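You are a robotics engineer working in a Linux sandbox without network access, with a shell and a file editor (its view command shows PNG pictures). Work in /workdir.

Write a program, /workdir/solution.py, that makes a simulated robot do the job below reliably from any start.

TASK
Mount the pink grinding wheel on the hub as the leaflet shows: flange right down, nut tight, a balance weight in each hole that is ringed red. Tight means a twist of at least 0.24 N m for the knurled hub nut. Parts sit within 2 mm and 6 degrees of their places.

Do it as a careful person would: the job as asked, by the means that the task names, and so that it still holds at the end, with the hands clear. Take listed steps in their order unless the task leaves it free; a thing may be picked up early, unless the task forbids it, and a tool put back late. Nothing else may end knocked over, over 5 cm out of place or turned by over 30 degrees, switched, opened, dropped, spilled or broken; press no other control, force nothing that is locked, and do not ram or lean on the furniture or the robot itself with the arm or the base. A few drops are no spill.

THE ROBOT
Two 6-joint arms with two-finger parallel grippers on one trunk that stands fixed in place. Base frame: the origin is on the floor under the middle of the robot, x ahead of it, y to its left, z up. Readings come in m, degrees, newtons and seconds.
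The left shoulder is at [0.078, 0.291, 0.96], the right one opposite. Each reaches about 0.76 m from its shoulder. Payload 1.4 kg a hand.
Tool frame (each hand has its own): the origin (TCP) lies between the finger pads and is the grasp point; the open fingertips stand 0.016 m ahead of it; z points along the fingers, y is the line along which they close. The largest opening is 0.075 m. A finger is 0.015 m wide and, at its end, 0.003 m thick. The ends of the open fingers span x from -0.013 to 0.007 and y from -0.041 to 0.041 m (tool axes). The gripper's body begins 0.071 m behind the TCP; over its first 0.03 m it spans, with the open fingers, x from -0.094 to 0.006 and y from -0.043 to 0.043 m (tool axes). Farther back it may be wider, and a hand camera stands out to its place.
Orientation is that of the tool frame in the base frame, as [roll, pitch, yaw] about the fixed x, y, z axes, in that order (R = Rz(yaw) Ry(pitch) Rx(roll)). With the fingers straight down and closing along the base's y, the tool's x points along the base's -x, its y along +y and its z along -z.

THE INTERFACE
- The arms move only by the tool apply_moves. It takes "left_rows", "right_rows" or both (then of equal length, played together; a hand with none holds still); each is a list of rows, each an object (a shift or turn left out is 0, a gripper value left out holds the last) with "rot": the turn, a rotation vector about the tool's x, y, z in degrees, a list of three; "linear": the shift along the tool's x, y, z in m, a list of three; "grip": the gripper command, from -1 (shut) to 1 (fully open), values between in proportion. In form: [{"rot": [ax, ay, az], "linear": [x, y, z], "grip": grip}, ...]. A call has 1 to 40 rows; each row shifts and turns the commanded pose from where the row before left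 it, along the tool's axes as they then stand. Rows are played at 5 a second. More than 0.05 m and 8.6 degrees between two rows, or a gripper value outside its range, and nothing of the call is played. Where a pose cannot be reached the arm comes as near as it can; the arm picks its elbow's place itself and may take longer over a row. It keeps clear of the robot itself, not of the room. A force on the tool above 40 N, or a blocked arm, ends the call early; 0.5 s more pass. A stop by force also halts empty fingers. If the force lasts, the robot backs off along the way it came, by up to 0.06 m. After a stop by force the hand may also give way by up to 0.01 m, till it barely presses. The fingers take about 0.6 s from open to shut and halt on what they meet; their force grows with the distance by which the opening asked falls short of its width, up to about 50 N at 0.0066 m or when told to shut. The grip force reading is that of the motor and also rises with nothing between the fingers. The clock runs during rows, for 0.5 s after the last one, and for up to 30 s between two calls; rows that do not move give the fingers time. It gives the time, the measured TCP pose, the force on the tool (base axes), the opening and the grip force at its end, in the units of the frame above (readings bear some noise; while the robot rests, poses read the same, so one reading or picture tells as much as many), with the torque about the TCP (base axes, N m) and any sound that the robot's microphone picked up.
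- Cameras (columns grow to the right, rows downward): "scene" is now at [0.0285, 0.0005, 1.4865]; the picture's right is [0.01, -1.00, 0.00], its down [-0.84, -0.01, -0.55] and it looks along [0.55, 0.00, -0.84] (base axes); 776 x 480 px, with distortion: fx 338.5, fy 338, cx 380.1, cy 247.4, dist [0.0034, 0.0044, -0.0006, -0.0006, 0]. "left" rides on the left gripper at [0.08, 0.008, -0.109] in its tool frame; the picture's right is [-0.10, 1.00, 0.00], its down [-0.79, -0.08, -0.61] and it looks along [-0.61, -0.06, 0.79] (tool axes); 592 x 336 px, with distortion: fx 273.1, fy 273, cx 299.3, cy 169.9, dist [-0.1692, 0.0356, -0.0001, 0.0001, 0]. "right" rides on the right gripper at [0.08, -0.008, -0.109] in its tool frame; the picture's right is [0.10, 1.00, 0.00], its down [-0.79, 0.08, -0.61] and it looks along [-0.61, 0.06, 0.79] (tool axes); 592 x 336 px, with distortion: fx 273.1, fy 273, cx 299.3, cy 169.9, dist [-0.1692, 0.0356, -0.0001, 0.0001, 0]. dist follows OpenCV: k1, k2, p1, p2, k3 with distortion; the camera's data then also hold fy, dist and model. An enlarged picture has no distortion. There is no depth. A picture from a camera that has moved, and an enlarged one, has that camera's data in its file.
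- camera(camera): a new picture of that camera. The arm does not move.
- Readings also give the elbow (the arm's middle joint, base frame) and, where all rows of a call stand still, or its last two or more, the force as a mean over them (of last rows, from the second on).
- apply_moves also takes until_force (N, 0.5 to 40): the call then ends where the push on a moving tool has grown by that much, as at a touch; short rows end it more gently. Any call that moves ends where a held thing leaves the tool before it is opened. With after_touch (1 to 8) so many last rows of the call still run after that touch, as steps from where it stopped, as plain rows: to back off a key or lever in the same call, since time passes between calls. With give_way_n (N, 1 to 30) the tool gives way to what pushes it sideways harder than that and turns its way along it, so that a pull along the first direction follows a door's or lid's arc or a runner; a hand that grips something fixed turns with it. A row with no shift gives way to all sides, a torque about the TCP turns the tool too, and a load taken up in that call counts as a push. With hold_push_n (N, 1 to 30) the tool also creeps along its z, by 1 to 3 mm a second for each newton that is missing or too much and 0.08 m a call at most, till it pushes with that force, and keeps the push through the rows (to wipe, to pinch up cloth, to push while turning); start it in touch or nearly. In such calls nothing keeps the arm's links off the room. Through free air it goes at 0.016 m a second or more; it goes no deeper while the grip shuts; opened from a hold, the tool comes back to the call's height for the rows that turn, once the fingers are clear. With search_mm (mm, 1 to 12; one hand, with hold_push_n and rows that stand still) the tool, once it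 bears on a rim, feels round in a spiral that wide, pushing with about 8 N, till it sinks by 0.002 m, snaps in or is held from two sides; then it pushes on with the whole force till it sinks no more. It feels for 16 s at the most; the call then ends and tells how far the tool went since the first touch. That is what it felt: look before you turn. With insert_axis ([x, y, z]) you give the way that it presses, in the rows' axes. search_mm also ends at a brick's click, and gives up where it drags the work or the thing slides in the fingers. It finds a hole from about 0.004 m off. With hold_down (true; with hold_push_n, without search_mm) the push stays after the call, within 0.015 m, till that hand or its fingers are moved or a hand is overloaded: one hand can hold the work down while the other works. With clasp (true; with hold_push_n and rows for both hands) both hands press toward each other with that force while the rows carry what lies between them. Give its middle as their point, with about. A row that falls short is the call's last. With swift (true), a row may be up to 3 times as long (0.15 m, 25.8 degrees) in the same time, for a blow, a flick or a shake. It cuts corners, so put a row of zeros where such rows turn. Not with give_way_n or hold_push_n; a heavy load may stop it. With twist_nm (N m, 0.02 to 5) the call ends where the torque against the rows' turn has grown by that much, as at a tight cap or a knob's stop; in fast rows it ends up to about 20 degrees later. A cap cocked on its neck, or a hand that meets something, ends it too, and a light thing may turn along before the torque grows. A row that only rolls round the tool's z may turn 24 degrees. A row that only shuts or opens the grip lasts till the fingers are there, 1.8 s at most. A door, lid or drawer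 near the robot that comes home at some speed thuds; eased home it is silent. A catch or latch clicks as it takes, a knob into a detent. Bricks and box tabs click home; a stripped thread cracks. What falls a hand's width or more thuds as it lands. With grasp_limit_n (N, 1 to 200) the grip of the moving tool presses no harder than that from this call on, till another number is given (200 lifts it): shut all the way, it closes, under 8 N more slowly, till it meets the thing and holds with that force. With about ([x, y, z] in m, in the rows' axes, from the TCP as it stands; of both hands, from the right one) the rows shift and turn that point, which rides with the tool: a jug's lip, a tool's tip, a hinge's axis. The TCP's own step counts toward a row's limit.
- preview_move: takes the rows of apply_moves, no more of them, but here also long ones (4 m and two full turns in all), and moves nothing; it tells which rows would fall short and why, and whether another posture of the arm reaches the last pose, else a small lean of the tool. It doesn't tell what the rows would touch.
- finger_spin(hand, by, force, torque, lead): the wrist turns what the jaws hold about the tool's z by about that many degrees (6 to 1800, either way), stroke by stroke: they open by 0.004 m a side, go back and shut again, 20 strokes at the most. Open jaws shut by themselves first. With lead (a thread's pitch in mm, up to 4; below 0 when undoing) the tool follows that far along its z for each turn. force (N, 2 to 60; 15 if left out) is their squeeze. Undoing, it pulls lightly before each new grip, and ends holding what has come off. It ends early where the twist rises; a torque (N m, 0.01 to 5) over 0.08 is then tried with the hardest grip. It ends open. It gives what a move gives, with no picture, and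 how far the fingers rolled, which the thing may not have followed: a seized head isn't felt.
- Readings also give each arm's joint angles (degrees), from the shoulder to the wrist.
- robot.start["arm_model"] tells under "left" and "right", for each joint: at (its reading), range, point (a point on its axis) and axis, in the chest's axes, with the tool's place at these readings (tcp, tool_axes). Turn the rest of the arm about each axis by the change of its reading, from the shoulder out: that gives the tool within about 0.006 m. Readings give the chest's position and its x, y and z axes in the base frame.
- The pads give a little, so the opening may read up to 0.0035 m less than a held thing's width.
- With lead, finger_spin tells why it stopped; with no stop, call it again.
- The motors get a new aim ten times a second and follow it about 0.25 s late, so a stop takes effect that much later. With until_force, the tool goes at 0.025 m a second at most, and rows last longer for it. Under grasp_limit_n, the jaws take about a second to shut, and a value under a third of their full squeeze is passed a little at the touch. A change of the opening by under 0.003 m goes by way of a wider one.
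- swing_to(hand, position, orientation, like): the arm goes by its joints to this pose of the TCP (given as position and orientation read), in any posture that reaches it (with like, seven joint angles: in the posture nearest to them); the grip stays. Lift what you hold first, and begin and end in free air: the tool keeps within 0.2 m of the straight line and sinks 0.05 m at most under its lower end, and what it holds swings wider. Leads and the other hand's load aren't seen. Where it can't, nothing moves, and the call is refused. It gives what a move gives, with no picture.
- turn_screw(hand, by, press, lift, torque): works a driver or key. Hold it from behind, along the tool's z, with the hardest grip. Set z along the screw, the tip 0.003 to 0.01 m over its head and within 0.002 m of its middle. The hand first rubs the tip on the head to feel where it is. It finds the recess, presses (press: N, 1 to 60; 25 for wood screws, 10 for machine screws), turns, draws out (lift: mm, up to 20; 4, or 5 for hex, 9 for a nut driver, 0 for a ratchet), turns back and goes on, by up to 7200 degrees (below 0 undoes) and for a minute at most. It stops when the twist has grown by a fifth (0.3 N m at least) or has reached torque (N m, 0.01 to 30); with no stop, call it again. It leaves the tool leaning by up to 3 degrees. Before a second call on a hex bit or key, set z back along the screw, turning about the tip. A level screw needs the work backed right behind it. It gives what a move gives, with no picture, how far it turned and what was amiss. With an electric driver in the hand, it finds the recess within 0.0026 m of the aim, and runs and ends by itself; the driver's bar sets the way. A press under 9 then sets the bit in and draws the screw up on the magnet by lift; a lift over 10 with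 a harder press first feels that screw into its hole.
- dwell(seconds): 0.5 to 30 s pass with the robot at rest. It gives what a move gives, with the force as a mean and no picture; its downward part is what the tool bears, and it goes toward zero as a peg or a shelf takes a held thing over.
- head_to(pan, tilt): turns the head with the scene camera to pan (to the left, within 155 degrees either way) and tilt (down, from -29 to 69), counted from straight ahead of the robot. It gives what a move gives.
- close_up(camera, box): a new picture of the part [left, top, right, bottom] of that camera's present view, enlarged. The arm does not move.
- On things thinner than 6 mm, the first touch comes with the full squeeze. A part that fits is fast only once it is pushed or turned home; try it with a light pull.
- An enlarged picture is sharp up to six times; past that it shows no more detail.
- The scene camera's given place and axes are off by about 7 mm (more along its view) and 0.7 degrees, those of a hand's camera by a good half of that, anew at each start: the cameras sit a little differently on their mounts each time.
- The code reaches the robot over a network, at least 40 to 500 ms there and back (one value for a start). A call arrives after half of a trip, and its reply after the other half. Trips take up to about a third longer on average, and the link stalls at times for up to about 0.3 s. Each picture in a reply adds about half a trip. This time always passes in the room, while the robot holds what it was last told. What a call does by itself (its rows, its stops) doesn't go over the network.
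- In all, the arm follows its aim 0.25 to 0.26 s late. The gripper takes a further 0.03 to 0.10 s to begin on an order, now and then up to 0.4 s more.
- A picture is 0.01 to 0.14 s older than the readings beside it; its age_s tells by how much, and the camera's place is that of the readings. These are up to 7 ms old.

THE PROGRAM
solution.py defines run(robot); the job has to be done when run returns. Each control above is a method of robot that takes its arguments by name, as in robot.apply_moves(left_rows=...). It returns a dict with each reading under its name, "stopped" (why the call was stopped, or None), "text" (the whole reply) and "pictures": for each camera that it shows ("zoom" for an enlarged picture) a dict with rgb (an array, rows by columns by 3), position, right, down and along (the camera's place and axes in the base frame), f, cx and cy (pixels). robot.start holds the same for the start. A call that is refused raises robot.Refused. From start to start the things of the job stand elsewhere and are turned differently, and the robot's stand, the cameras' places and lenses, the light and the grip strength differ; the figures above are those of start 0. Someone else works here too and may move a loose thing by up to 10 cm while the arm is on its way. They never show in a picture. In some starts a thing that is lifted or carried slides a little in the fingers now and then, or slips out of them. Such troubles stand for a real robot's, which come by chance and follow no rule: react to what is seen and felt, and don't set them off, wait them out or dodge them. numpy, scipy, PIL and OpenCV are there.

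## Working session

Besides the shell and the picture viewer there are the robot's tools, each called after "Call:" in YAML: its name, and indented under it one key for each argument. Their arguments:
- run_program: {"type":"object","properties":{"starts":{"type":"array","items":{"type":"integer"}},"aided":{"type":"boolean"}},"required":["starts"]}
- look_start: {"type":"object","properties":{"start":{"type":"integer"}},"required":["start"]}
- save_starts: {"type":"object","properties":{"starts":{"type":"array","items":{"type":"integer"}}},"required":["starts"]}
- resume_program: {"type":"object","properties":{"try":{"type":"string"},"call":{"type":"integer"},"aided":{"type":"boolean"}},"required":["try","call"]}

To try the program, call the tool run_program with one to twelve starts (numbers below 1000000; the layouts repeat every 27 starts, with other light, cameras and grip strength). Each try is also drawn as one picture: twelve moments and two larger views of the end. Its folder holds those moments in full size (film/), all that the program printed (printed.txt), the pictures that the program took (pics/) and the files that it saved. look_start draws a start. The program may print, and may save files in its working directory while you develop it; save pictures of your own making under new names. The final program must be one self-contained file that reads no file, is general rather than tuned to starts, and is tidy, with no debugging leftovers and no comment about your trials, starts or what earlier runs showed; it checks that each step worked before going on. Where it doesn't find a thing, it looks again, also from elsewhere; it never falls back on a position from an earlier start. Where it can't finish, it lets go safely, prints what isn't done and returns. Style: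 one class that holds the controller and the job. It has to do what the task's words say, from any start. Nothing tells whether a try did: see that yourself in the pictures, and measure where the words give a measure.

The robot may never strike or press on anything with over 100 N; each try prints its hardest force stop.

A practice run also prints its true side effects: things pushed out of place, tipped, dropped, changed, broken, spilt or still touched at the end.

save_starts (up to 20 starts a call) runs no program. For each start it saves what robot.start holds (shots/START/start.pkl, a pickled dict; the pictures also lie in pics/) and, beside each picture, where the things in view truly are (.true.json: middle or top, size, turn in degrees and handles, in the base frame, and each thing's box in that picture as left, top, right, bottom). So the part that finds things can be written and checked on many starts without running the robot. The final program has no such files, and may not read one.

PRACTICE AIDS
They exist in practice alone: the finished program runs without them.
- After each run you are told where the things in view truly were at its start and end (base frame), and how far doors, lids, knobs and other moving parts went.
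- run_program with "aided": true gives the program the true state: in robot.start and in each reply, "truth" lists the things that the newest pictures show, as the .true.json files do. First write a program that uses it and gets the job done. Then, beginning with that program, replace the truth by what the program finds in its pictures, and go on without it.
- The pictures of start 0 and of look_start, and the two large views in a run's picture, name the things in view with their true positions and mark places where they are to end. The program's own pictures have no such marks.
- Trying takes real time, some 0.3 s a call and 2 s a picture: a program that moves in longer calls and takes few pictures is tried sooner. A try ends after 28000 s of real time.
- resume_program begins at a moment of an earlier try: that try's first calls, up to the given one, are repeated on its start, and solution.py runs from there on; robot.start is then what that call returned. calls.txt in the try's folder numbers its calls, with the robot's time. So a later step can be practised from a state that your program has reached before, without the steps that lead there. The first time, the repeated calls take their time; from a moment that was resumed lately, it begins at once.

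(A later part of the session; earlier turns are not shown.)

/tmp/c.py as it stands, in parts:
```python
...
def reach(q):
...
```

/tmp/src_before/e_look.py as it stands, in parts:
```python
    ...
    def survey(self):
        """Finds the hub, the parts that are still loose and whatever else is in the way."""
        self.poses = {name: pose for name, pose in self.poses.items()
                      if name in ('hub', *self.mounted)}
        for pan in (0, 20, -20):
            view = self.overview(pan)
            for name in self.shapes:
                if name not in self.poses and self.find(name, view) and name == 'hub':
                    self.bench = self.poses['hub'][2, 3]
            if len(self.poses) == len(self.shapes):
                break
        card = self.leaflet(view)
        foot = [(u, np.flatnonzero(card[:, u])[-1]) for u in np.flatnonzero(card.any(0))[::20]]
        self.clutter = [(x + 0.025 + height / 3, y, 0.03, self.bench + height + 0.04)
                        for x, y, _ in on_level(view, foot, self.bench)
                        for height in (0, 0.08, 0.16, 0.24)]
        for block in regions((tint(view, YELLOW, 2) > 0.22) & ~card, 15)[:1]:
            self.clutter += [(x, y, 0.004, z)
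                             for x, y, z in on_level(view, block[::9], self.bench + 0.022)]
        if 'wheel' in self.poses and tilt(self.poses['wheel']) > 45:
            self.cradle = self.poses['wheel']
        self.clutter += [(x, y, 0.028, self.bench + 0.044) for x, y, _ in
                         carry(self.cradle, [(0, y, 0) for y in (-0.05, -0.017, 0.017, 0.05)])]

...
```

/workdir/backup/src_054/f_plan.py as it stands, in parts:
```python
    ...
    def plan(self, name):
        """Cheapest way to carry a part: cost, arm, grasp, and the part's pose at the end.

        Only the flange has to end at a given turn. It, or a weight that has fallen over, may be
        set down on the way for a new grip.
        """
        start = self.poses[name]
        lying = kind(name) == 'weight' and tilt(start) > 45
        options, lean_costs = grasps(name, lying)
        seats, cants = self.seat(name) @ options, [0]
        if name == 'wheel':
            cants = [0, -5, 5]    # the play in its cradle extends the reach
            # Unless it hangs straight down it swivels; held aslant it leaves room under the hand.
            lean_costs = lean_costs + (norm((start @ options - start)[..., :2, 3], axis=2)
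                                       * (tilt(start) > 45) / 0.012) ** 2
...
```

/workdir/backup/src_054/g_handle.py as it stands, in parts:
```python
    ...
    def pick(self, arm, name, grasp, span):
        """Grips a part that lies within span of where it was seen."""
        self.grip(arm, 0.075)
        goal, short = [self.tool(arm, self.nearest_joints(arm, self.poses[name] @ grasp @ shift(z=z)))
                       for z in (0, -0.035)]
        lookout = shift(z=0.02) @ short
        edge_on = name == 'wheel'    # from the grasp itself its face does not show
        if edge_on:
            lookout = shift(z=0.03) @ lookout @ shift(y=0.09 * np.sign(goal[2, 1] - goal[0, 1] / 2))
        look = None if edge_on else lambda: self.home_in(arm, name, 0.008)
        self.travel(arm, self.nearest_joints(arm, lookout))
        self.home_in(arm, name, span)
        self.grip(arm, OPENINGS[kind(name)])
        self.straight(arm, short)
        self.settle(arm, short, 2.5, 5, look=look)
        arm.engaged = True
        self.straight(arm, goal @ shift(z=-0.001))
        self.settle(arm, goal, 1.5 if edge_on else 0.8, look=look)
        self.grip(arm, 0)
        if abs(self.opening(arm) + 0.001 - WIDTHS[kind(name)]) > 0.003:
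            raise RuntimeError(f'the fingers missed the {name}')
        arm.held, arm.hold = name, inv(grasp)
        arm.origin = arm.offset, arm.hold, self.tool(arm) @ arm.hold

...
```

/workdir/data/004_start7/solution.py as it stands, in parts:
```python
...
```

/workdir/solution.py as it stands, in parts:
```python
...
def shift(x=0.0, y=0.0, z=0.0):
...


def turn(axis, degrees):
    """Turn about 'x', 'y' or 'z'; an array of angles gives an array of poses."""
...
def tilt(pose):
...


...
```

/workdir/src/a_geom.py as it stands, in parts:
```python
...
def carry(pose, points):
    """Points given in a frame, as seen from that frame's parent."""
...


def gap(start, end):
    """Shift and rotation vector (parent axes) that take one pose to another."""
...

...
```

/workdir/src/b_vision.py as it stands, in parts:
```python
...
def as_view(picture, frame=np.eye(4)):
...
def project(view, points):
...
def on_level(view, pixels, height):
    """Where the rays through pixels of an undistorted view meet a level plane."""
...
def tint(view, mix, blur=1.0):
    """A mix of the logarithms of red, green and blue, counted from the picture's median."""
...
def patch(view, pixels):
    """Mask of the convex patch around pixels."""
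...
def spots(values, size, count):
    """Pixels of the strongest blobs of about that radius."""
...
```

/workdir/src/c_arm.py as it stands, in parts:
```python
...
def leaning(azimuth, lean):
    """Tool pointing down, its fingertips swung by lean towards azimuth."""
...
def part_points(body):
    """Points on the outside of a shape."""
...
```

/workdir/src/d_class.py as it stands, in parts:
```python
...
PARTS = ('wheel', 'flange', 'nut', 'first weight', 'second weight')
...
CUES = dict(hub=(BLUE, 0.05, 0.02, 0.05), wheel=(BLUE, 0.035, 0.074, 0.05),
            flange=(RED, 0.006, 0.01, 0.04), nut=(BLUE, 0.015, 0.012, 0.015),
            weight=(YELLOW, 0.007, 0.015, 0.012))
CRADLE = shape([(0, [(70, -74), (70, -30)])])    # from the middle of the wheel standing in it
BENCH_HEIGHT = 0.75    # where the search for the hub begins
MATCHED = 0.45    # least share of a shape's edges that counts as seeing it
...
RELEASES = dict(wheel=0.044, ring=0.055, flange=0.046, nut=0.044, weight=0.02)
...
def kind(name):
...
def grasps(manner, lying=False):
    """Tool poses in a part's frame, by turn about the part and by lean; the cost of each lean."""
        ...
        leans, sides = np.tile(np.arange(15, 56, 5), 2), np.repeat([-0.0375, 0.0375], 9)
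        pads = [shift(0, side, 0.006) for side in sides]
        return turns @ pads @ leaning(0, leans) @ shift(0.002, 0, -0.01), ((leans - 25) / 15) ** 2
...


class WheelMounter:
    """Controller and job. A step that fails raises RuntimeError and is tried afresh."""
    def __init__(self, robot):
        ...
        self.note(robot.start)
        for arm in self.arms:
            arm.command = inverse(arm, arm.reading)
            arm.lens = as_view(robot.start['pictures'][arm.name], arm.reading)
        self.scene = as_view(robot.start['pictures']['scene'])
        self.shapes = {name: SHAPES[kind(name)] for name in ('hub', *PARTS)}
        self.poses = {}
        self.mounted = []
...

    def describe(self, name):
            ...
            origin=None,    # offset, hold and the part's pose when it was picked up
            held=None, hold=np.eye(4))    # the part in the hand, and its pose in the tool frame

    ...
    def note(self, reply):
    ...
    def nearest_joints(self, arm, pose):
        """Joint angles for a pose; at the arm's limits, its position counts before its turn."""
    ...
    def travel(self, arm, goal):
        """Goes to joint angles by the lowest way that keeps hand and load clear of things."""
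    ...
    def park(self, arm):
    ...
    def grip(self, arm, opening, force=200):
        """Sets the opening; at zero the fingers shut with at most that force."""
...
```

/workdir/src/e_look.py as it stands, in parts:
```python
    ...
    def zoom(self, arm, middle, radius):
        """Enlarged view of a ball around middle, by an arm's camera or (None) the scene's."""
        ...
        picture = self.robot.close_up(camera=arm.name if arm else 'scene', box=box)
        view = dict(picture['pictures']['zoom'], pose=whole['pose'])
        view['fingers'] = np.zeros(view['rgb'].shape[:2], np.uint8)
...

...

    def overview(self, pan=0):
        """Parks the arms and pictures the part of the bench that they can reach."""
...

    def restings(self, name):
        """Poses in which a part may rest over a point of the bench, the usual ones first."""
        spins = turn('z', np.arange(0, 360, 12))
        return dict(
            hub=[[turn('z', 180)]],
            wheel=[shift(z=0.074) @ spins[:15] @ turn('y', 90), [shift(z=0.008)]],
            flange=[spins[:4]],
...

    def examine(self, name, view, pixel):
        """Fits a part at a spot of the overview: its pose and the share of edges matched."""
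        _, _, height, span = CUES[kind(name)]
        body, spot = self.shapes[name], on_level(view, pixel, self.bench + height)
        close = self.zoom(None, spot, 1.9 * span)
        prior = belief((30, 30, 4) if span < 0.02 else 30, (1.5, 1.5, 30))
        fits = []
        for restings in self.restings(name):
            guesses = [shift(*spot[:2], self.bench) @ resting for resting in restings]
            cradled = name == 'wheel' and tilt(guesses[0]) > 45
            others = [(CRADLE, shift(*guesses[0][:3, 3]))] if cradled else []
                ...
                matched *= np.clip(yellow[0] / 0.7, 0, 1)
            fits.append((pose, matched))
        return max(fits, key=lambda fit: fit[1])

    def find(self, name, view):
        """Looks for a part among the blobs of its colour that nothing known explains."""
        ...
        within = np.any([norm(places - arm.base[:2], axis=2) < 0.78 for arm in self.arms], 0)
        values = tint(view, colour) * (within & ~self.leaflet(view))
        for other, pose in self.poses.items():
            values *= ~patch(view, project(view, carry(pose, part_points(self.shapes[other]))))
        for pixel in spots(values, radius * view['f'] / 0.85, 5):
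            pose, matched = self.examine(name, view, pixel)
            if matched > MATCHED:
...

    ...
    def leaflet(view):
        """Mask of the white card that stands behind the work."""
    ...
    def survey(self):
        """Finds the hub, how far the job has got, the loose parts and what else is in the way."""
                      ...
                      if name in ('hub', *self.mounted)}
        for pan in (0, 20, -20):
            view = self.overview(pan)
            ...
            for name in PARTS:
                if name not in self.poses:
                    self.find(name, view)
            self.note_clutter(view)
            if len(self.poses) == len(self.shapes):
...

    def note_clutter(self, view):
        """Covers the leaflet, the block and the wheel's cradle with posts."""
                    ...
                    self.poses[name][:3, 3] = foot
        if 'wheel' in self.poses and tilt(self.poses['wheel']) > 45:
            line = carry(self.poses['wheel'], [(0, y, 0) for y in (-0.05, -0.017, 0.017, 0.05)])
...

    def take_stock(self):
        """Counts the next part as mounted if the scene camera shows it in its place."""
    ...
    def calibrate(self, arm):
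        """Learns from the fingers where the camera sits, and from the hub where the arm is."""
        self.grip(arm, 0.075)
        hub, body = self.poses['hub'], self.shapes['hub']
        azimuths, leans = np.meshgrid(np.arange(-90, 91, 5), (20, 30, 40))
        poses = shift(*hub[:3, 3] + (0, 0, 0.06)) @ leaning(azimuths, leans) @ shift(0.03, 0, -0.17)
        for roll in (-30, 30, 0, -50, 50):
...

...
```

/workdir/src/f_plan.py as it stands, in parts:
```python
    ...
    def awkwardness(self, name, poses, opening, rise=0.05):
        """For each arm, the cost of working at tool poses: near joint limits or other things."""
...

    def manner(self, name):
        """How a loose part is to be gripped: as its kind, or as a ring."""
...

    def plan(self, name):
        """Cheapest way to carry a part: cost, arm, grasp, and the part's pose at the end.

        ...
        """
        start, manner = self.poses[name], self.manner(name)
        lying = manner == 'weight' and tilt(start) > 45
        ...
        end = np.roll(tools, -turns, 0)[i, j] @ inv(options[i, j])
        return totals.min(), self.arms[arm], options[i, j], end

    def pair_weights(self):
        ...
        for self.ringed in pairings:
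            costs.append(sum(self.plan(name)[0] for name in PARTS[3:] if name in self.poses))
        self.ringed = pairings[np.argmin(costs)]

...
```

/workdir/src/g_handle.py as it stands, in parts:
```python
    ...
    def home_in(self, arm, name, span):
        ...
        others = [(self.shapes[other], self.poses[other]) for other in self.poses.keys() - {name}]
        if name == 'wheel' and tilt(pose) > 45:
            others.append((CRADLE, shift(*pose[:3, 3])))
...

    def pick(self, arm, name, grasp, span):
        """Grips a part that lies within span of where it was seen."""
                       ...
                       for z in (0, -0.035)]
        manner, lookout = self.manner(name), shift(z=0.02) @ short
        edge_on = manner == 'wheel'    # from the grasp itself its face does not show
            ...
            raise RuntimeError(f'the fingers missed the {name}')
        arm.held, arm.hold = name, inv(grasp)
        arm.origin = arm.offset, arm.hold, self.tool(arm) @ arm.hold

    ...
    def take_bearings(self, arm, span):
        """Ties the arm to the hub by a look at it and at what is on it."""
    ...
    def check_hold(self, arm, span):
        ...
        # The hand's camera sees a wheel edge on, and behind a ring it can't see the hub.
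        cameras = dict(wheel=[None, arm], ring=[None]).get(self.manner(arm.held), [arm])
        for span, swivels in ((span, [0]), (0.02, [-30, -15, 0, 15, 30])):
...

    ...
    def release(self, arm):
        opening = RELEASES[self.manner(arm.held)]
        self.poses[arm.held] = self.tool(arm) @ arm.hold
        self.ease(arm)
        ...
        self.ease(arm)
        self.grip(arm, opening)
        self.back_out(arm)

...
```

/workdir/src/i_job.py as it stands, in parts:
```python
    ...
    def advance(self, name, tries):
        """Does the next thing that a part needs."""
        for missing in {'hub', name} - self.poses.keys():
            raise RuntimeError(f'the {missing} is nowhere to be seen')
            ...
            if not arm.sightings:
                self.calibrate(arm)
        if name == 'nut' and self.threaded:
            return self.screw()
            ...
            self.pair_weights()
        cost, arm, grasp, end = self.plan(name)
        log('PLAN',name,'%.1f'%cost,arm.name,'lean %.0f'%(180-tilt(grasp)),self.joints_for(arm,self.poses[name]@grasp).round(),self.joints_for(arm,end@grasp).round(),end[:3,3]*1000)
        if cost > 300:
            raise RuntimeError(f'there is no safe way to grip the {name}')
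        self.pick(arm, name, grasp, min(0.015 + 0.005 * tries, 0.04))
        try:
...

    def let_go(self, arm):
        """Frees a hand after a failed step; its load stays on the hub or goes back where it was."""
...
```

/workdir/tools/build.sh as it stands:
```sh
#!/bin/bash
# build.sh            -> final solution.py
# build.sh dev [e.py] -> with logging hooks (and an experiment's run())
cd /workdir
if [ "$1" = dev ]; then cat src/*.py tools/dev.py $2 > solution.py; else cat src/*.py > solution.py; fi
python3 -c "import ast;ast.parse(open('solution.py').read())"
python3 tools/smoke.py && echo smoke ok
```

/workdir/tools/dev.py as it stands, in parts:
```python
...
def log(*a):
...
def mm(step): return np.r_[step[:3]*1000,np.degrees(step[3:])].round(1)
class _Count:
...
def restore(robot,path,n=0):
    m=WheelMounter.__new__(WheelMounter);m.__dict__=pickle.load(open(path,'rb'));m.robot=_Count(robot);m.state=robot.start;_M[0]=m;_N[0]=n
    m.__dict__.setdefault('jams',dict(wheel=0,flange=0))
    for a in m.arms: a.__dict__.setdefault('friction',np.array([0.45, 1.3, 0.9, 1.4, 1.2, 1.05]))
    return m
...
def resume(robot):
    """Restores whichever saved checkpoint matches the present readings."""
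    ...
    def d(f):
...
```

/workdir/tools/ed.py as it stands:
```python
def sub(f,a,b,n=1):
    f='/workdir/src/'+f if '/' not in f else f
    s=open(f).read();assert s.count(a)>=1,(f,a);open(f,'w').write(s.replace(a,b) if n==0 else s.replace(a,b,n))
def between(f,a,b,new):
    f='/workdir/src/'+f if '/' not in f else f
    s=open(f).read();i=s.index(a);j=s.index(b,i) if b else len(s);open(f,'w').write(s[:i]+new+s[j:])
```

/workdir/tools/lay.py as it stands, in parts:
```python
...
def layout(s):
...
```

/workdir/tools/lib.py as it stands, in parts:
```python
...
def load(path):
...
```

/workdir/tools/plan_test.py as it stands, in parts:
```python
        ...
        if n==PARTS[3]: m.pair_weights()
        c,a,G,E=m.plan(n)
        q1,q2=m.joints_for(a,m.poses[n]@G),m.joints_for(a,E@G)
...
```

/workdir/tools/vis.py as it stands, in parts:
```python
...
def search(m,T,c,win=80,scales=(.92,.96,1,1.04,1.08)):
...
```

Call:
resume_program:
  try: "054_start69"
  call: 56

```text
start 69: the program ran to its end; ended at 433 s after 232 calls; force stops 2, the hardest at 43 N; side effects: wheel rack is still touched; picture: runs/056_start69/film.png
truly, at the start (base frame, m): pink grinding wheel middle [0.391, 0.361, 0.814], turned -50.0 degrees; wheel flange middle [0.575, 0.124, 0.751], turned -65.0 degrees; balance weight middle [0.36, 0.053, 0.751], turned -95.0 degrees; balance weight middle [0.45, -0.079, 0.751], turned -148.0 degrees; knurled hub nut middle [0.359, 0.102, 0.748], turned -161.0 degrees; small beech block middle [0.392, -0.06, 0.751], turned -90.0 degrees; wheel cradle middle [0.391, 0.361, 0.762], turned -50.0 degrees
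truly, at the end (base frame, m): pink grinding wheel middle [0.588, 0.378, 0.748], turned -102.0 degrees; wheel flange middle [0.575, 0.124, 0.751], turned -65.0 degrees; balance weight middle [0.36, 0.053, 0.751], turned -95.0 degrees; balance weight middle [0.45, -0.079, 0.751], turned -148.0 degrees; knurled hub nut middle [0.359, 0.102, 0.748], turned -161.0 degrees; wheel cradle middle [0.417, 0.363, 0.762], turned -50.0 degrees; bronze cage cover middle [0.552, 0.625, 0.757], turned -90.0 degrees; ribbed beech block middle [0.552, 0.625, 0.747], turned -90.0 degrees; leaflet middle [0.759, 0.06, 0.873], turned -92.0 degrees; steel roller middle [0.586, 0.724, 0.761], turned -90.0 degrees; steel roller middle [0.538, 0.724, 0.761], turned -90.0 degrees; steel roller middle [0.586, 0.768, 0.761], turned -90.0 degrees; small beech block middle [0.392, -0.06, 0.751], turned -90.0 degrees; drilled beech board middle [0.562, 0.79, 0.748], turned -90.0 degrees
```

```bash
cd /workdir; grep "MEAS\|PROBLEM" runs/056_start69/log.txt | cut -c1-150
```

```text
[76 t107.8] MEAS 20 0.006 200 grip q 0.80 [-0.8  0.5  1.4 -0.2  0.5  0.1] 0.0479
[78 t110.8] MEAS 20 0.006 200 lift q 0.81 [-0.8  0.5  1.5 -0.3  0.5  0.1] 0.0479
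[80 t121.8] MEAS 20 0.006 200 dwell q 0.81 [-0.8  0.5  1.5 -0.3  0.5  0.1] 0.0479
[110 t161.7] MEAS 20 0.003 200 grip q 0.79 [-1.4  0.2  0.4 -0.7 -0.   0.2] 0.0488
[112 t164.7] MEAS 20 0.003 200 lift q 0.80 [-1.4  0.2  0.5 -0.7  0.1  0.3] 0.0488
[114 t175.6] MEAS 20 0.003 200 dwell q 0.80 [-1.4  0.2  0.5 -0.7  0.   0.3] 0.0488
[131 t201.4] PROBLEM 5 0.003 200 the wheel is not where it was
[152 t228.7] MEAS 40 0.003 200 grip q 0.76 [ 0.5 -0.2  0.8 -0.6  0.5  0.5] 0.05
[154 t231.8] MEAS 40 0.003 200 lift q 0.77 [ 0.4 -0.2  0.9 -0.6  0.4  0.5] 0.05
[156 t242.8] MEAS 40 0.003 200 dwell q 0.76 [ 0.4 -0.2  0.9 -0.6  0.2  0.5] 0.05
[185 t280.3] MEAS 20 0.003 30 grip q 0.82 [-1.5  0.1 -0.1 -0.8  0.3  0.3] 0.0492
[187 t283.3] MEAS 20 0.003 30 lift q 0.82 [-1.5  0.1 -0.1 -0.8  0.3  0.3] 0.0494
[189 t294.2] MEAS 20 0.003 30 dwell q 0.82 [-1.5  0.1 -0.  -0.7  0.2  0.3] 0.0494
[221 t335.3] MEAS 20 0.009 200 grip q 0.79 [-2.   0.6 -0.4 -0.4  0.2  0.1] 0.0476
[223 t338.3] MEAS 20 0.009 200 lift q 0.83 [-2.   0.7 -0.3 -0.3  0.1  0.1] 0.0477
[225 t349.3] MEAS 20 0.009 200 dwell q 0.83 [-2.   0.7 -0.4 -0.3  0.1  0.1] 0.0477
[288 t432.5] PROBLEM 55 0.004 200 the left arm was stopped in row 9 (left hand): the force on the tool passed its limit at 40 N (the readings are from
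```

```bash
cd /workdir; cat > /tmp/ed1.py <<'E'
exec(open('tools/ed.py').read())
sub('d_class.py','shift(0, side, 0.006)','shift(0, side, 0.0045)')
sub('d_class.py',"""            held=None, hold=np.eye(4))""","""            manner=None,    # how the part is gripped: as its kind is, or as a ring
            held=None, hold=np.eye(4))""")
between('f_plan.py','    def manner(','    def plan(','')
sub('f_plan.py','def plan(self, name):','def plan(self, name, manner):')
sub('f_plan.py','start, manner = self.poses[name], self.manner(name)','start = self.poses[name]')
sub('f_plan.py','cost, arm, grasp, and','cost, manner, arm, grasp, and')
sub('f_plan.py','return totals.min(), self','return totals.min(), manner, self')
sub('f_plan.py',"""costs.append(sum(self.plan(name)[0] for name in PARTS[3:] if name in self.poses))""","""costs.append(sum(self.plan(name, 'weight')[0] for name in self.poses.keys() & PARTS[3:]))""")
sub('g_handle.py','def pick(self, arm, name, grasp','def pick(self, arm, name, manner, grasp')
sub('g_handle.py',"manner, lookout = self.manner(name), shift(z=0.02) @ short","lookout = shift(z=0.02) @ short")
sub('g_handle.py',"arm.held, arm.hold = name, inv(grasp)","arm.held, arm.manner, arm.hold = name, manner, inv(grasp)")
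sub('g_handle.py',"        opening = RELEASES[self.manner(arm.held)]\n","")
sub('g_handle.py',"self.grip(arm, opening)","self.grip(arm, RELEASES[arm.manner])")
sub('g_handle.py',"self.manner(arm.held)","arm.manner",0)
sub('i_job.py',"""        cost, arm, grasp, end = self.plan(name)
""","""        fallen = name == 'wheel' and self.poses[name][2, 3] < self.bench + 0.06
        manners = [kind(name)] + ['ring'] * int(fallen)
        cost, manner, arm, grasp, end = min(self.plan(name, manner) for manner in manners)
""")
sub('i_job.py',"self.pick(arm, name, grasp","self.pick(arm, name, manner, grasp")
sub('e_look.py',"""        return dict(
            hub=[[turn('z', 180)]],
            wheel=[shift(z=0.074) @ spins[:15] @ turn('y', 90), [shift(z=0.008)]],""","""        propped = np.vstack(spins[:, None] @ turn('y', np.arange(12, 80, 12)))
        propped[:, 2, 3] = propped[:, 2, :3] @ (-0.0625, 0, 0.008)
        return dict(
            hub=[[turn('z', 180)]],
            wheel=[shift(z=0.074) @ spins[:15] @ turn('y', 90), [shift(z=0.008)], propped],""")
sub('e_look.py',"""            fits.append((pose, matched))
""","""            fits.append((pose, matched))
            if matched > 0.7:
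                break
""")
sub('e_look.py',"tilt(self.poses['wheel']) > 45","tilt(self.poses['wheel']) > 80")
sub('e_look.py',"tilt(guesses[0]) > 45","tilt(guesses[0]) > 80")
sub('g_handle.py',"name == 'wheel' and tilt(pose) > 45","name == 'wheel' and tilt(pose) > 80")
sub('/workdir/tools/plan_test.py',"c,a,G,E=m.plan(n)","c,_,a,G,E=m.plan(n,kind(n))")
E
python3 /tmp/ed1.py; grep -n "PROBLEM\|SURVEY\|RESUMED\|PICK" runs/053_start57/log.txt | head -20; ls runs/053_start57/*.pkl; tail -30 runs/053_start57/solution.py
```

```text
1:[0 t0.0] SURVEY []
40:[30 t41.0] PICK ['left', 'wheel', 0.02]
82:[69 t135.3] SURVEY []
95:[79 t139.8] PICK ['left', 'wheel', 0.02]
107:[89 t161.6] PROBLEM the wheel slipped out of the fingers
110:[91 t164.9] SURVEY []
    m=restore(robot,f,int(f.split('_')[-1][:-4]));log('RESUMED',f,d(f));return m
import json
_PL=[None]
_play2=WheelMounter.play
def _p2(self,arm,commands,**o):
    import sys
    before=self.joints(arm);c0=arm.command.copy();who=sys._getframe(1).f_code.co_name
    load=self.sag(arm,before)-arm.bias;held=arm.held;bias=arm.bias.copy();lag=arm.friction.copy()
    r=_play2(self,arm,commands,**o)
    if _PL[0] is None or _PL[0][1] is not self: _PL[0]=(open('plays.jsonl','w'),self)
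    R=lambda x:np.round(x,3).tolist()
    print(json.dumps(dict(n=_N[0],who=who,arm=arm.name,before=R(before),c0=R(c0),cmds=R(np.atleast_2d(commands)),after=R(self.joints(arm)),held=held,load=R(self.sag(arm,self.joints(arm))-arm.bias),bias=R(bias),lag=R(lag),stopped=bool(r),eng=arm.engaged,F=self.state[arm.name+'_wrist_force'],M=self.state[arm.name+'_moment'])),file=_PL[0][0],flush=True)
    return r
WheelMounter.play=_p2
def run(robot):
    m=WheelMounter(robot);m.survey()
    for a in m.arms: m.calibrate(a)
    for k in range(2):
        c,arm,g,e=m.plan('wheel');log('PLAN wheel %.1f'%c,arm.name,'lean 90')
        try:
            m.pick(arm,'wheel',g,.02);m.lift(arm,m.poses['wheel'][2,3]+.055)
            e=shift(*(m.seat('wheel')-e)[:3,3])@e;arm.offset=arm.stand
            m.travel(arm,m.nearest_joints(arm,shift(z=.11)@e@inv(arm.hold)));m.straight(arm,shift(z=.07)@e@inv(arm.hold))
            m.take_bearings(arm,.015);m.check_hold(arm,.015)
        except RuntimeError as p: log('PROBLEM',p)
        for i in range(3):
            try: m.let_go(arm);break
            except RuntimeError as p: log('PROBLEM',p)
        m.survey()
        if tilt(m.poses['wheel'])<45: print('FLAT');breakls: cannot access 'runs/053_start57/*.pkl': No such file or directory
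```

```bash
cd /workdir; cat >> tools/dev.py <<'E'
def fresh(robot):
    """A new controller in the middle of an earlier try."""
    s=dict(pickle.load(open('/workdir/shots/0/start.pkl','rb')));s.update(robot.start)
    s['pictures']={c:robot.camera(camera=c)['pictures'][c] for c in('left','right','scene')}
    class W:
        start=s;Refused=robot.Refused
        def __getattr__(_,n): return getattr(robot,n)
    m=WheelMounter(W())
    for a in m.arms: _take(m,a)
    return m
def until(m,count,n=6,first=True):
    for i in range(n):
        try:
            if i or not first:
                for a in m.arms: m.let_go(a)
                m.survey()
            if len(m.mounted)>=count: break
            m.advance(PARTS[len(m.mounted)],1)
        except RuntimeError as p: log('PROBLEM',p)
    print(m.mounted)
E
python3 - <<'E'
exec(open('/workdir/tools/ed.py').read())
sub('/workdir/tools/dev.py',"    for a in m.arms: a.__dict__.setdefault('friction'","    for a in m.arms: a.__dict__.setdefault('manner',None)\n    for a in m.arms: a.__dict__.setdefault('friction'")
E
grep "fit wheel" runs/053_start57/log.txt | head -3; python3 -c "
import sys;sys.path.insert(0,'/workdir/tools');from lay import layout;print(layout(3))"
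cat > /tmp/e.py <<'E'
def run(robot):
    m=fresh(robot)
    import sys;sys.path.insert(0,'/workdir/tools');from lay import layout
    L=layout(3);m.survey();d=m.poses['hub'][:2,3]-L['hub'][:2]
    P=shift(*L['wheel'])@turn('z',L['wheel_yaw']+90)@turn('y',90)
    m.cradle=[(x+d[0],y+d[1],.028,m.bench+.044) for x,y,_ in carry(P,[(0,y,0) for y in(-.05,-.017,.017,.05)])]
    until(m,1,6,False)
E
tools/build.sh dev /tmp/e.py; sed -n 90,96p runs/053_start57/calls.txt | cut -c1-100
```

```text
[7 t7.8]   fit wheel q 0.19 d [-16.8  -8.6 -23.1   9.5  -0.3  -0. ] at [429.5 150.5 822.1] tilt 9.6
[8 t7.8]   fit wheel q 0.88 d [ -5.9 -19.3  -1.3   0.4  -0.1 157.5] at [434.7 380.2 820.2] tilt 89.7
[8 t7.8]   fit wheel q 0.15 d [ 21.8 -18.9  52.6   0.3  -1.8  -0.1] at [462.5 380.6 808.1] tilt 1.9
{'weights': [array([0.405, 0.004, 0.751]), array([ 0.475, -0.126,  0.751])], 'wheel': array([0.438, 0.369, 0.814]), 'wheel_yaw': -112.0, 'flange': array([ 0.492, -0.018,  0.751]), 'flange_yaw': -120.0, 'nut': array([0.267, 0.153, 0.748]), 'nut_yaw': -83.0, 'block': array([ 0.392, -0.06 ,  0.751]), 'block_yaw': -90.0, 'hub': array([0.45, 0.15, 0.74])}
smoke ok
90 162.8 s apply_moves
91 164.9 s apply_moves
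92 168.1 s apply_moves
93 169.2 s head_to
94 169.3 s camera
95 169.4 s close_up
96 169.5 s close_up
```

Call:
resume_program:
  try: "053_start57"
  call: 92

```text
start 57: the program ran to its end; ended at 308 s after 108 calls; force stops 0; side effects: none; picture: runs/057_start57/film.png
truly, at the start (base frame, m): pink grinding wheel middle [0.438, 0.369, 0.814], turned -112.0 degrees; wheel flange middle [0.492, -0.018, 0.751], turned -120.0 degrees; balance weight middle [0.405, 0.004, 0.751], turned 131.0 degrees; balance weight middle [0.475, -0.126, 0.751], turned 36.0 degrees; knurled hub nut middle [0.267, 0.153, 0.748], turned -83.0 degrees; wheel cradle middle [0.438, 0.369, 0.762], turned -112.0 degrees; leaflet middle [0.669, 0.239, 0.873], turned -91.0 degrees; small beech block middle [0.392, -0.06, 0.751], turned -90.0 degrees
truly, at the end (base frame, m): pink grinding wheel middle [0.452, 0.15, 0.81], turned -144.0 degrees; wheel flange middle [0.492, -0.018, 0.751], turned -120.0 degrees; balance weight middle [0.405, 0.004, 0.751], turned 131.0 degrees; balance weight middle [0.475, -0.126, 0.751], turned 36.0 degrees; knurled hub nut middle [0.267, 0.153, 0.748], turned -83.0 degrees; wheel cradle middle [0.438, 0.368, 0.762], turned -112.0 degrees
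['wheel']
```

```bash
cd /workdir; python3 tools/sm.py 057 | cut -c1-250; grep "fit wheel" runs/057_start57/log.txt | head -12 | cut -c1-130; cat runs/057_start57/printed.txt | tail
```

```text
== 057_start57 <wh .11 0.2 -25.5> <wh .12 0.7 -26.0> 
  #46 wh l15 c6.1: s1 s3 s5 d W R <wh .81 -0.3 11.2> s1 s5 W <wh .83 0.0 0.2>
[10 t172.9]   fit wheel q 0.20 d [-19.8 -10.2 -17.9   8.8   0.   -0. ] at [426.5 148.8 827.5] tilt 9.0
[11 t172.9]   fit wheel q 0.25 d [ 46.6 -22.  -10.6   0.1  -0.  144.2] at [399.  337.8 811.1] tilt 89.9
[11 t172.9]   fit wheel q 0.19 d [ 31.   64.7 -36.5  -1.3  -1.7   1. ] at [383.4 424.4 719.2] tilt 2.1
[11 t172.9]   fit wheel q 0.83 d [  8.9  33.8  11.8 -15.    3.  156.3] at [361.2 393.5 780.3] tilt 23.0
[21 t183.3]   fit wheel q 0.19 d [-16.6  -8.5 -23.5   9.6  -0.2  -0. ] at [429.6 150.5 821.9] tilt 9.7
[22 t183.3]   fit wheel q 0.24 d [ 43.9 -24.2  -8.8  -0.    0.  144.1] at [397.9 336.8 812.9] tilt 90.0
[22 t183.3]   fit wheel q 0.20 d [ 20.6  51.4 -11.5  -3.2  -3.6  -3. ] at [374.6 412.5 744.2] tilt 4.8
[22 t183.3]   fit wheel q 0.84 d [  7.3  32.4  11.9 -15.    3.1 156.4] at [361.2 393.5 780.4] tilt 23.0
[49 t227.6]   fit wheel q 0.82 d [ 0.6  1.1  0.8  0.2 -0.   0.1] at [361.8 394.5 781.2] tilt 22.9
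[52 t231.0]   fit wheel q 0.78 d [-0.2  0.9 -0.5  0.4  0.1  0.1] at [361.  394.3 779.9] tilt 22.8
[54 t233.7]   fit wheel q 0.72 d [-0.1 -0.7 -0.4  0.4 -0.   0.2] at [361.1 392.8 780. ] tilt 22.9
[56 t235.9]   fit wheel q 0.73 d [ 0.2 -0.3  0.4  0.3 -0.   0.1] at [361.4 393.1 780.8] tilt 22.9
['wheel']
```

```bash
cd /workdir
cat > /tmp/e.py <<'E'
def run(robot):
    until(resume(robot),1,6,False)
E
tools/build.sh dev /tmp/e.py
```

```text
smoke ok
```

Call:
resume_program:
  try: "050_start55"
  call: 69

```text
start 55: the program ran to its end; ended at 258 s after 94 calls; force stops 0; side effects: none; picture: runs/058_start55/film.png
truly, at the start (base frame, m): pink grinding wheel middle [0.529, 0.329, 0.814], turned -122.0 degrees; wheel flange middle [0.65, -0.072, 0.751], turned 147.0 degrees; balance weight middle [0.439, -0.05, 0.751], turned -106.0 degrees; balance weight middle [0.398, -0.09, 0.751], turned -165.0 degrees; knurled hub nut middle [0.415, 0.093, 0.748], turned -73.0 degrees; wheel cradle middle [0.529, 0.329, 0.762], turned -122.0 degrees; small beech block middle [0.492, -0.06, 0.751], turned -90.0 degrees
truly, at the end (base frame, m): pink grinding wheel middle [0.552, 0.15, 0.81], turned -69.0 degrees; wheel flange middle [0.65, -0.072, 0.751], turned 147.0 degrees; balance weight middle [0.439, -0.05, 0.751], turned -106.0 degrees; balance weight middle [0.398, -0.09, 0.751], turned -165.0 degrees; knurled hub nut middle [0.415, 0.093, 0.748], turned -73.0 degrees
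['wheel']
```

```bash
cd /workdir; python3 tools/sm.py 058 | cut -c1-250; for d in runs/05[04]_start* runs/042_start*; do grep -q "not where it was" $d/log.txt && echo $d $(grep -B3 -A40 -m1 "not where it was" $d/log.txt | grep "PROBLEM" | head -1| cut -d' ' -f5-6) && n=$(grep -m1 "not where it was" $d/log.txt | sed 's/.*the \(first \|second \)\?\([a-z]*\) is.*/\2/') && (grep -B60 -m1 "not where it was" $d/log.txt | grep "fit $n" | tail -3; grep -A30 -m1 "not where it was" $d/log.txt | grep "fit $n" | sed -n 2,3p) | sed 's/ d \[.*\] at//' | tr -s ' ' | tr '\n' ' ' && echo; done | cut -c1-330
```

```text
== 058_start55 <wh .20 -1.0 -22.7> 
  #80 wh l20 c6.1: s1 s3 s7 d W R <wh .86 1.1 8.1> s5 W <wh .84 1.2 9.5> s2 s5 W <wh .83 0.0 0.9>
runs/050_start60 flange is
[109 t132.4] fit flange q 0.83 [595. -60.9 739.5] tilt 0.5 [115 t142.7] fit flange q 0.03 [585.4 -75.5 730.4] tilt 0.6 [121 t149.8] fit flange q 0.85 [ 595. -153.8 742. ] tilt 0.5 [127 t159.3] fit flange q 0.80 [ 598.8 -149.6 739.1] tilt 0.6 
runs/050_start61 flange is
[103 t129.6] fit flange q 0.82 [561.7 -89.4 736.6] tilt 0.5 [109 t140.8] fit flange q 0.07 [ 569.3 -103. 749.4] tilt 1.5 [115 t148.0] fit flange q 0.78 [ 640.3 -122. 736.1] tilt 0.5 [121 t159.3] fit flange q 0.81 [ 643. -125. 735.3] tilt 0.3 
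runs/050_start62 flange is
[94 t167.0] fit flange q 0.63 [635.8 -66.9 739.5] tilt 1.2 [100 t181.8] fit flange q 0.16 [653.2 -63.2 744.6] tilt 1.7 [106 t190.5] fit flange q 0.83 [695.6 -47.7 743. ] tilt 1.0 [112 t205.3] fit flange q 0.77 [694. -46.2 743. ] tilt 1.4 
runs/050_start65 nut is
[192 t248.9] fit nut q 0.74 [388.3 28.5 722.3] tilt 0.8 [197 t258.8] fit nut q 0.05 [380.8 17.2 728.8] tilt 0.8 [204 t266.0] fit nut q 0.81 [469.8 3.5 728.7] tilt 0.2 [209 t276.3] fit nut q 0.76 [472.5 4. 724.7] tilt 0.6 
runs/054_start68 flange is
[89 t115.2] fit flange q 0.86 [637.4 -77.4 734.5] tilt 0.7 [95 t124.6] fit flange q 0.10 [638.4 -90.7 757.1] tilt 1.5 [101 t131.7] fit flange q 0.74 [663.5 -1.9 733.6] tilt 0.7 [107 t141.8] fit flange q 0.82 [663.1 -6.7 734. ] tilt 1.6 
runs/054_start74 flange is
[93 t134.1] fit flange q 0.81 [541.3 -80.8 737.2] tilt 0.4 [99 t145.3] fit flange q 0.03 [535.5 -81.3 737.4] tilt 0.3 [105 t152.6] fit flange q 0.81 [ 517.7 -149.1 736.6] tilt 0.4 [111 t163.2] fit flange q 0.84 [ 513.6 -155.5 735.2] tilt 0.7 
runs/054_start76 flange is
[101 t122.8] fit flange q 0.73 [558.9 -0.3 739. ] tilt 0.3 [122 t153.6] fit flange q 0.73 [558.9 -0.3 738.9] tilt 0.3 [128 t163.4] fit flange q 0.03 [548. -10.4 742.4] tilt 0.4 [134 t170.7] fit flange q 0.76 [535.7 -94.9 741.6] tilt 0.3 [140 t180.6] fit flange q 0.83 [540.1 -94.4 742.3] tilt 0.8 
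runs/054_start82 first weight
[483 t844.1] fit weight q 0.74 [390.4 -78.1 742. ] tilt 0.3 [483 t844.1] fit weight q 0.32 [377.8 -77.6 749.5] tilt 90.1 [486 t855.7] fit weight q 0.27 [418.6 -37.4 758.4] tilt 1.5 [493 t863.1] fit weight q 0.76 [390.6 -78.1 741.8] tilt 0.4 [493 t863.1] fit weight q 0.32 [378. -77.5 749.4] tilt 90.1 
runs/042_start35 second weight
[631 t957.3] fit weight q 0.74 [ 512.3 -225. 758.1] tilt 0.3 [631 t957.3] fit weight q 0.47 [ 503.7 -221.2 764.8] tilt 90.5 [634 t965.6] fit weight q 0.12 [ 504.7 -223.4 748.6] tilt 1.9 [641 t972.0] fit weight q 0.74 [ 512.3 -225. 758.1] tilt 0.4 [641 t972.0] fit weight q 0.47 [ 503.8 -221.2 764.7] tilt 90.6 
runs/042_start53 second weight
[1127 t1389.6] fit weight q 0.78 [ 418.4 -101.5 734.2] tilt 0.6 [1127 t1389.6] fit weight q 0.38 [407.4 -98.3 740.5] tilt 90.1 [1130 t1397.8] fit weight q 0.18 [ 417.2 -114.7 752.4] tilt 1.1 [1137 t1404.3] fit weight q 0.28 [ 369. -149.9 733.7] tilt 0.4 [1137 t1404.3] fit weight q 0.69 [ 363.2 -164.8 739.8] tilt 90.0 
```

```bash
cd /workdir; cp runs/054_start82/cp0722_second.pkl data/cp/s82_722.pkl; cp runs/054_start82/cp0554_second.pkl data/cp/s82_554.pkl; cat > /tmp/ed1.py <<'E'
exec(open('tools/ed.py').read())
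sub('e_look.py',"view = dict(picture['pictures']['zoom'], pose=whole['pose'])","view = dict(picture['pictures']['zoom'], pose=whole['pose'], arm=arm, depth=depth)")
between('e_look.py','    def overview(','    def restings','''    def overview(self, pan):
        """Parks the arms and pictures the part of the bench that they can reach."""
        for arm in self.arms:
            self.park(arm)
        self.note(self.robot.head_to(pan=pan, tilt=55))
        self.scene = as_view(self.robot.camera(camera='scene')['pictures']['scene'])
        return self.zoom(None, np.array([0.5, 0.05, self.bench]), 0.3)

    def other_views(self):
        """Pictures the bench farther to the sides, then behind the hub with each hand's camera."""
        for y in (0.4, -0.3):
            yield self.zoom(None, np.array([0.45, y, self.bench]), 0.3)
        for side, arm in enumerate(self.arms):
            behind = self.poses['hub'][:3, 3] + (0.05, np.sign(arm.base[1]) * 0.07, 0)
            poses = (shift(*behind + (0, np.sign(arm.base[1]) * 0.05, 0.17))
                     @ leaning(np.arange(-90, 91, 10)[:, None], (-15, 0, 15, 30))).reshape(-1, 4, 4)
            costs = self.awkwardness(None, poses, 0.075)[side] + 10 * poses[:, 0, 2]
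            self.calibrate(arm)
            self.travel(arm, self.nearest_joints(arm, poses[costs.argmin()]))
            with suppress(RuntimeError):
                self.take_bearings(arm, 0.015)
            yield self.zoom(arm, behind, 0.12)
            self.park(arm)

''')
sub('e_look.py','''        """Fits a part at a spot of the overview: its pose and the share of edges matched."""
        _, _, height, span = CUES[kind(name)]
        body, spot = self.shapes[name], on_level(view, pixel, self.bench + height)
        close = self.zoom(None, spot, 1.9 * span)
''','''        """Fits a part at a spot of a wide view: its pose and the share of edges matched."""
        _, _, height, span = CUES[kind(name)]
        body, spot = self.shapes[name], on_level(view, pixel, self.bench + height)
        for radius, top in LEDGES[:len(self.mounted)] if kind(name) == 'weight' else ():
            raised = on_level(view, pixel, self.bench + top + height)
            if norm((raised - self.poses['hub'][:3, 3])[:2]) < radius:
                spot = raised
        close = self.zoom(view['arm'], spot, 1.9 * span)
''')
sub('e_look.py',"shift(*spot[:2], self.bench) @ resting for","shift(*spot - (0, 0, height)) @ resting for")
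sub('d_class.py',"BENCH_HEIGHT =","LEDGES = [(0.068, 0.078), (0.038, 0.088)]    # radius and top of the mounted wheel and flange\nBENCH_HEIGHT =")
sub('e_look.py','''        values = tint(view, colour) * (within & ~self.leaflet(view))
        for other, pose in self.poses.items():
            values *= ~patch(view, project(view, carry(pose, part_points(self.shapes[other]))))
        for pixel in spots(values, radius * view['f'] / 0.85, 5):
''','''        values = tint(view, colour) * (within & (view['fingers'] == 0))
        if not view['arm']:
            values *= ~self.leaflet(view)
        for other, pose in self.poses.items():
            if kind(name) != 'weight' or kind(other) == 'weight':    # it may lie on the others
                values *= ~patch(view, project(view, carry(pose, part_points(self.shapes[other]))))
        for pixel in spots(values, radius * view['f'] / view['depth'], 5):
''')
between('e_look.py','        for pan in (0, 20, -20):','    def note_clutter','''        for self.pan in (self.pan, 20, -20, 0):    # the view that finds the hub sets the frame
            view = self.overview(self.pan)
            if 'hub' in self.poses or self.find('hub', view):
                break
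        else:
            raise RuntimeError('the hub is nowhere to be seen')
        self.bench = self.poses['hub'][2, 3]
        self.take_stock()
        for name in PARTS:
            if name not in self.poses:
                self.find(name, view)
        self.note_clutter(view)

''')
sub('d_class.py',"        self.shapes = {","        self.pan = 0\n        self.shapes = {")
sub('e_look.py','''        self.grip(arm, 0.075)
        hub, body =''','''        self.grip(arm, 0.075)
        if arm.sightings:
            return
        hub, body =''')
between('i_job.py',"        for missing in","        if name == 'nut' and","""        for arm in self.arms:
            if not arm.sightings:
                self.calibrate(arm)
        if name not in self.poses and not any(self.find(name, view) for view in self.other_views()):
            raise RuntimeError(f'the {name} is nowhere to be seen')
""")
sub('e_look.py','''        self.grip(arm, 0.075)
        if arm.sightings:
            return
''','''        self.grip(arm, 0.075)
''')
sub('e_look.py',"            self.calibrate(arm)\n            self.travel","            self.grip(arm, 0.075)\n            self.travel")
between('i_job.py',"        if name not in self.poses and","        if name == 'nut' and","""        if name not in self.poses:
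            self.search(name)
""")
between('e_look.py','    def other_views','    def restings','')
sub('e_look.py','    def note_clutter','''    def search(self, name):
        """Looks for a missing part farther to the sides, and behind the hub with each hand."""
        for side, arm in enumerate(self.arms):
            outward = np.array([0, np.sign(arm.base[1]), 0])
            behind = self.poses['hub'][:3, 3] + (0.05, 0, 0) + 0.05 * outward
            if self.find(name, self.zoom(None, behind + 0.3 * outward, 0.3)):
                return
            azimuths, leans = np.mgrid[-90:91:10, -15:31:15].reshape(2, -1)
            poses = shift(*behind + 0.08 * outward + (0, 0, 0.17)) @ leaning(azimuths, leans)
            costs = self.awkwardness(None, poses, 0.075)[side] + (leans + azimuths * outward[1]) / 10
            self.grip(arm, 0.075)
            self.travel(arm, self.nearest_joints(arm, poses[costs.argmin()]))
            with suppress(RuntimeError):
                self.take_bearings(arm, 0.015)
            found = self.find(name, self.zoom(arm, behind, 0.12))
            self.park(arm)
            if found:
                return
        raise RuntimeError(f'the {name} is nowhere to be seen')

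    def note_clutter''')
E
python3 /tmp/ed1.py; cat > /tmp/e.py <<'E'
def run(robot):
    until(resume(robot),5,6,False)
E
tools/build.sh dev /tmp/e.py
```

```text
smoke ok
```

Call:
resume_program:
  try: "054_start82"
  call: 722

```text
start 82: the program crashed; ended at 1222 s after 0 calls; force stops 0; side effects: none; picture: runs/059_start82/film.png
truly, at the start (base frame, m): pink grinding wheel middle [0.529, 0.329, 0.814], turned -122.0 degrees; wheel flange middle [0.65, -0.072, 0.751], turned 147.0 degrees; balance weight middle [0.439, -0.05, 0.751], turned -106.0 degrees; balance weight middle [0.398, -0.09, 0.751], turned -165.0 degrees; knurled hub nut middle [0.415, 0.093, 0.748], turned -73.0 degrees; wheel cradle middle [0.529, 0.329, 0.762], turned -122.0 degrees; small beech block middle [0.492, -0.06, 0.751], turned -90.0 degrees
truly, at the end (base frame, m): pink grinding wheel middle [0.552, 0.15, 0.81], turned -157.0 degrees; wheel flange middle [0.552, 0.15, 0.829], turned -91.0 degrees; balance weight middle [0.597, 0.127, 0.824], turned -23.0 degrees; balance weight middle [0.553, 0.181, 0.832], turned 164.0 degrees; knurled hub nut middle [0.552, 0.15, 0.848], turned -57.0 degrees
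Traceback (most recent call last):
  File "solution.py", line 1671, in run
    until(resume(robot),5,6,False)
    ~~~~~^^^^^^^^^^^^^^^^^^^^^^^^^
  File "solution.py", line 1665, in until
    m.survey()
    ~~~~~~~~^^
  File "solution.py", line 1580, in g
    r=f(self,*a,**k)
  File "solution.py", line 943, in survey
    for self.pan in (self.pan, 20, -20, 0):    # the view that finds the hub sets the frame
                     ^^^^^^^^
AttributeError: 'WheelMounter' object has no attribute 'pan'. Did you mean: 'plan'?
```

```bash
cd /workdir; python3 tools/sm.py 059 | cut -c1-250; head -12 runs/059_start82/log.txt | cut -c1-170
```

```text
== 059_start82 
[722 t1221.5] RESUMED /workdir/data/cp/s82_722.pkl 0.14400000000000054
[722 t1221.5] SURVEY []
```

```bash
cd /workdir; python3 - <<'E'
exec(open('/workdir/tools/ed.py').read())
sub('/workdir/tools/dev.py',"    m.__dict__.setdefault('jams'","    m.__dict__.setdefault('pan',0);m.__dict__.setdefault('jams'")
E
tools/build.sh dev /tmp/e.py
```

```text
smoke ok
```

Call:
resume_program:
  try: "054_start82"
  call: 722

```text
start 82: the program ran to its end; ended at 1760 s after 387 calls; force stops 0; side effects: new wheel is still touched; picture: runs/060_start82/film.png
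truly, at the start (base frame, m): pink grinding wheel middle [0.529, 0.329, 0.814], turned -122.0 degrees; wheel flange middle [0.65, -0.072, 0.751], turned 147.0 degrees; balance weight middle [0.439, -0.05, 0.751], turned -106.0 degrees; balance weight middle [0.398, -0.09, 0.751], turned -165.0 degrees; knurled hub nut middle [0.415, 0.093, 0.748], turned -73.0 degrees; wheel cradle middle [0.529, 0.329, 0.762], turned -122.0 degrees; small beech block middle [0.492, -0.06, 0.751], turned -90.0 degrees
truly, at the end (base frame, m): pink grinding wheel middle [0.552, 0.15, 0.81], turned -157.0 degrees; wheel flange middle [0.552, 0.15, 0.829], turned -87.0 degrees; balance weight middle [0.597, 0.127, 0.824], turned -23.0 degrees; balance weight middle [0.551, 0.18, 0.832], turned 167.0 degrees; knurled hub nut middle [0.552, 0.15, 0.848], turned -57.0 degrees; small beech block middle [0.492, -0.06, 0.751], turned -90.0 degrees; leaflet middle [0.8, 0.246, 0.873], turned -84.0 degrees; wheel cradle middle [0.529, 0.329, 0.762], turned -122.0 degrees
['wheel', 'flange', 'nut', 'first weight']
```

```bash
cd /workdir; python3 tools/sm.py 060 | cut -c1-250; head -12 runs/060_start82/log.txt | cut -c1-170
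```

```text
== 060_start82 <fl .78 0.2 0.8> <se .34 4.6 -4.4> 
  #730 se l50 c180.3: s5 
  #781 !! the left hand does not get into place <fl .80 0.2 0.7> <se .34 4.5 -2.8> 
  #792 se l50 c191.0: s15 
  #853 !! the left hand does not get into place <fl .78 0.3 0.7> <se .29 4.4 -4.2> 
  #864 se l50 c206.2: s5 
  #915 !! the left hand does not get into place <fl .78 0.2 0.6> <se .33 4.2 -3.5> 
  #926 se l50 c223.3: s13 
  #985 !! the left hand does not get into place <fl .80 0.2 1.0> <se .38 3.8 -3.6> 
  #996 se l50 c222.9: s7 
  #1049 !! the left hand does not get into place <fl .79 0.1 0.8> <se .34 3.6 -1.9> 
  #1060 se l50 c212.9: s3 
  #1109 !! the left hand does not get into place
[722 t1221.5] RESUMED /workdir/data/cp/s82_722.pkl 0.14400000000000054
[722 t1221.5] SURVEY []
[728 t1225.1]   fit flange q 0.76 d [  1.6   0.8 -21.   -0.    0.   -0.8] at [544.6 164.  819.9] tilt 0.4
[728 t1225.1] INSPECT flange q 0.78 aside 0.2 height 0.8 tilt 0.5 yaw -0.9
[729 t1225.1]   fit weight q 0.33 d [-5.5  3.3  1.  -0.   0.   0. ] at [558.9 144.7 828.6] tilt 0.4
[729 t1225.1] INSPECT second weight q 0.34 aside 4.6 height -4.4 tilt 0.4 yaw 0.0
[730 t1225.1]   fit weight q 0.30 d [-4.8 -2.8  0.1  0.2  0.2  0.3] at [575.3 133.6 821.3] tilt 0.2
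[730 t1225.1]   fit weight q 0.69 d [  29.    14.7   -2.3    0.5    0.3 -112.7] at [595.  151.2 825. ] tilt 90.4
[730 t1225.1] PLAN second weight 180.3 left lean 50 [-26.  66.  42.  62. -39. -98.] [-35.  69.  49.  61. -48.  91.] [564.38 141.41 824.06]
[730 t1225.1] PICK ['left', 'second weight', 'weight', 0.02]
[731 t1229.8]   grip (0.075,) 0.0746 0.1
[732 t1235.5]     follow l 2 [ -29.   66.   33.   74.  -40. -101.] err [-0.8   0.82  0.36 -0.02  0.27 -0.32] bias [ 0.3 -0.3  0.1 -0.2 -0.   0.1] lag [0.5 1.4 1.2 1.2 1.1
```

```bash
cd /workdir; cp runs/055_start69/cp0126_wheel.pkl data/cp/s69_126.pkl; cat > /tmp/e.py <<'E'
def run(robot):
    m=resume(robot);until(m,1,3)
    f=m.find
    def g(name,view):
        cv2.imwrite('wide%04d.jpg'%_N[0],view['rgb'][...,::-1])
        r=f(name,view);log('FIND',name,view['arm'] and view['arm'].name,r,r and mm(gap(P,m.poses[name])))
        m.poses.pop(name,None);return False
    m.find=g
    P=m.poses.pop('flange')
    try: m.search('flange')
    except RuntimeError as p: log('PROBLEM',p)
E
tools/build.sh dev /tmp/e.py
```

```text
smoke ok
```

Call:
resume_program:
  try: "055_start69"
  call: 126

```text
start 69: the program ran to its end; ended at 288 s after 61 calls; force stops 0; side effects: new wheel on the floor; picture: runs/061_start69/film.png
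truly, at the start (base frame, m): pink grinding wheel middle [0.391, 0.361, 0.814], turned -50.0 degrees; wheel flange middle [0.575, 0.124, 0.751], turned -65.0 degrees; balance weight middle [0.36, 0.053, 0.751], turned -95.0 degrees; balance weight middle [0.45, -0.079, 0.751], turned -148.0 degrees; knurled hub nut middle [0.359, 0.102, 0.748], turned -161.0 degrees; small beech block middle [0.392, -0.06, 0.751], turned -90.0 degrees; wheel cradle middle [0.391, 0.361, 0.762], turned -50.0 degrees
truly, at the end (base frame, m): pink grinding wheel middle [-0.007, 0.547, 0.008], turned -150.0 degrees; wheel flange middle [0.575, 0.124, 0.751], turned -65.0 degrees; balance weight middle [0.36, 0.053, 0.751], turned -95.0 degrees; balance weight middle [0.45, -0.079, 0.751], turned -148.0 degrees; knurled hub nut middle [0.359, 0.102, 0.748], turned -161.0 degrees; wheel cradle middle [0.391, 0.361, 0.762], turned -50.0 degrees
[]
```

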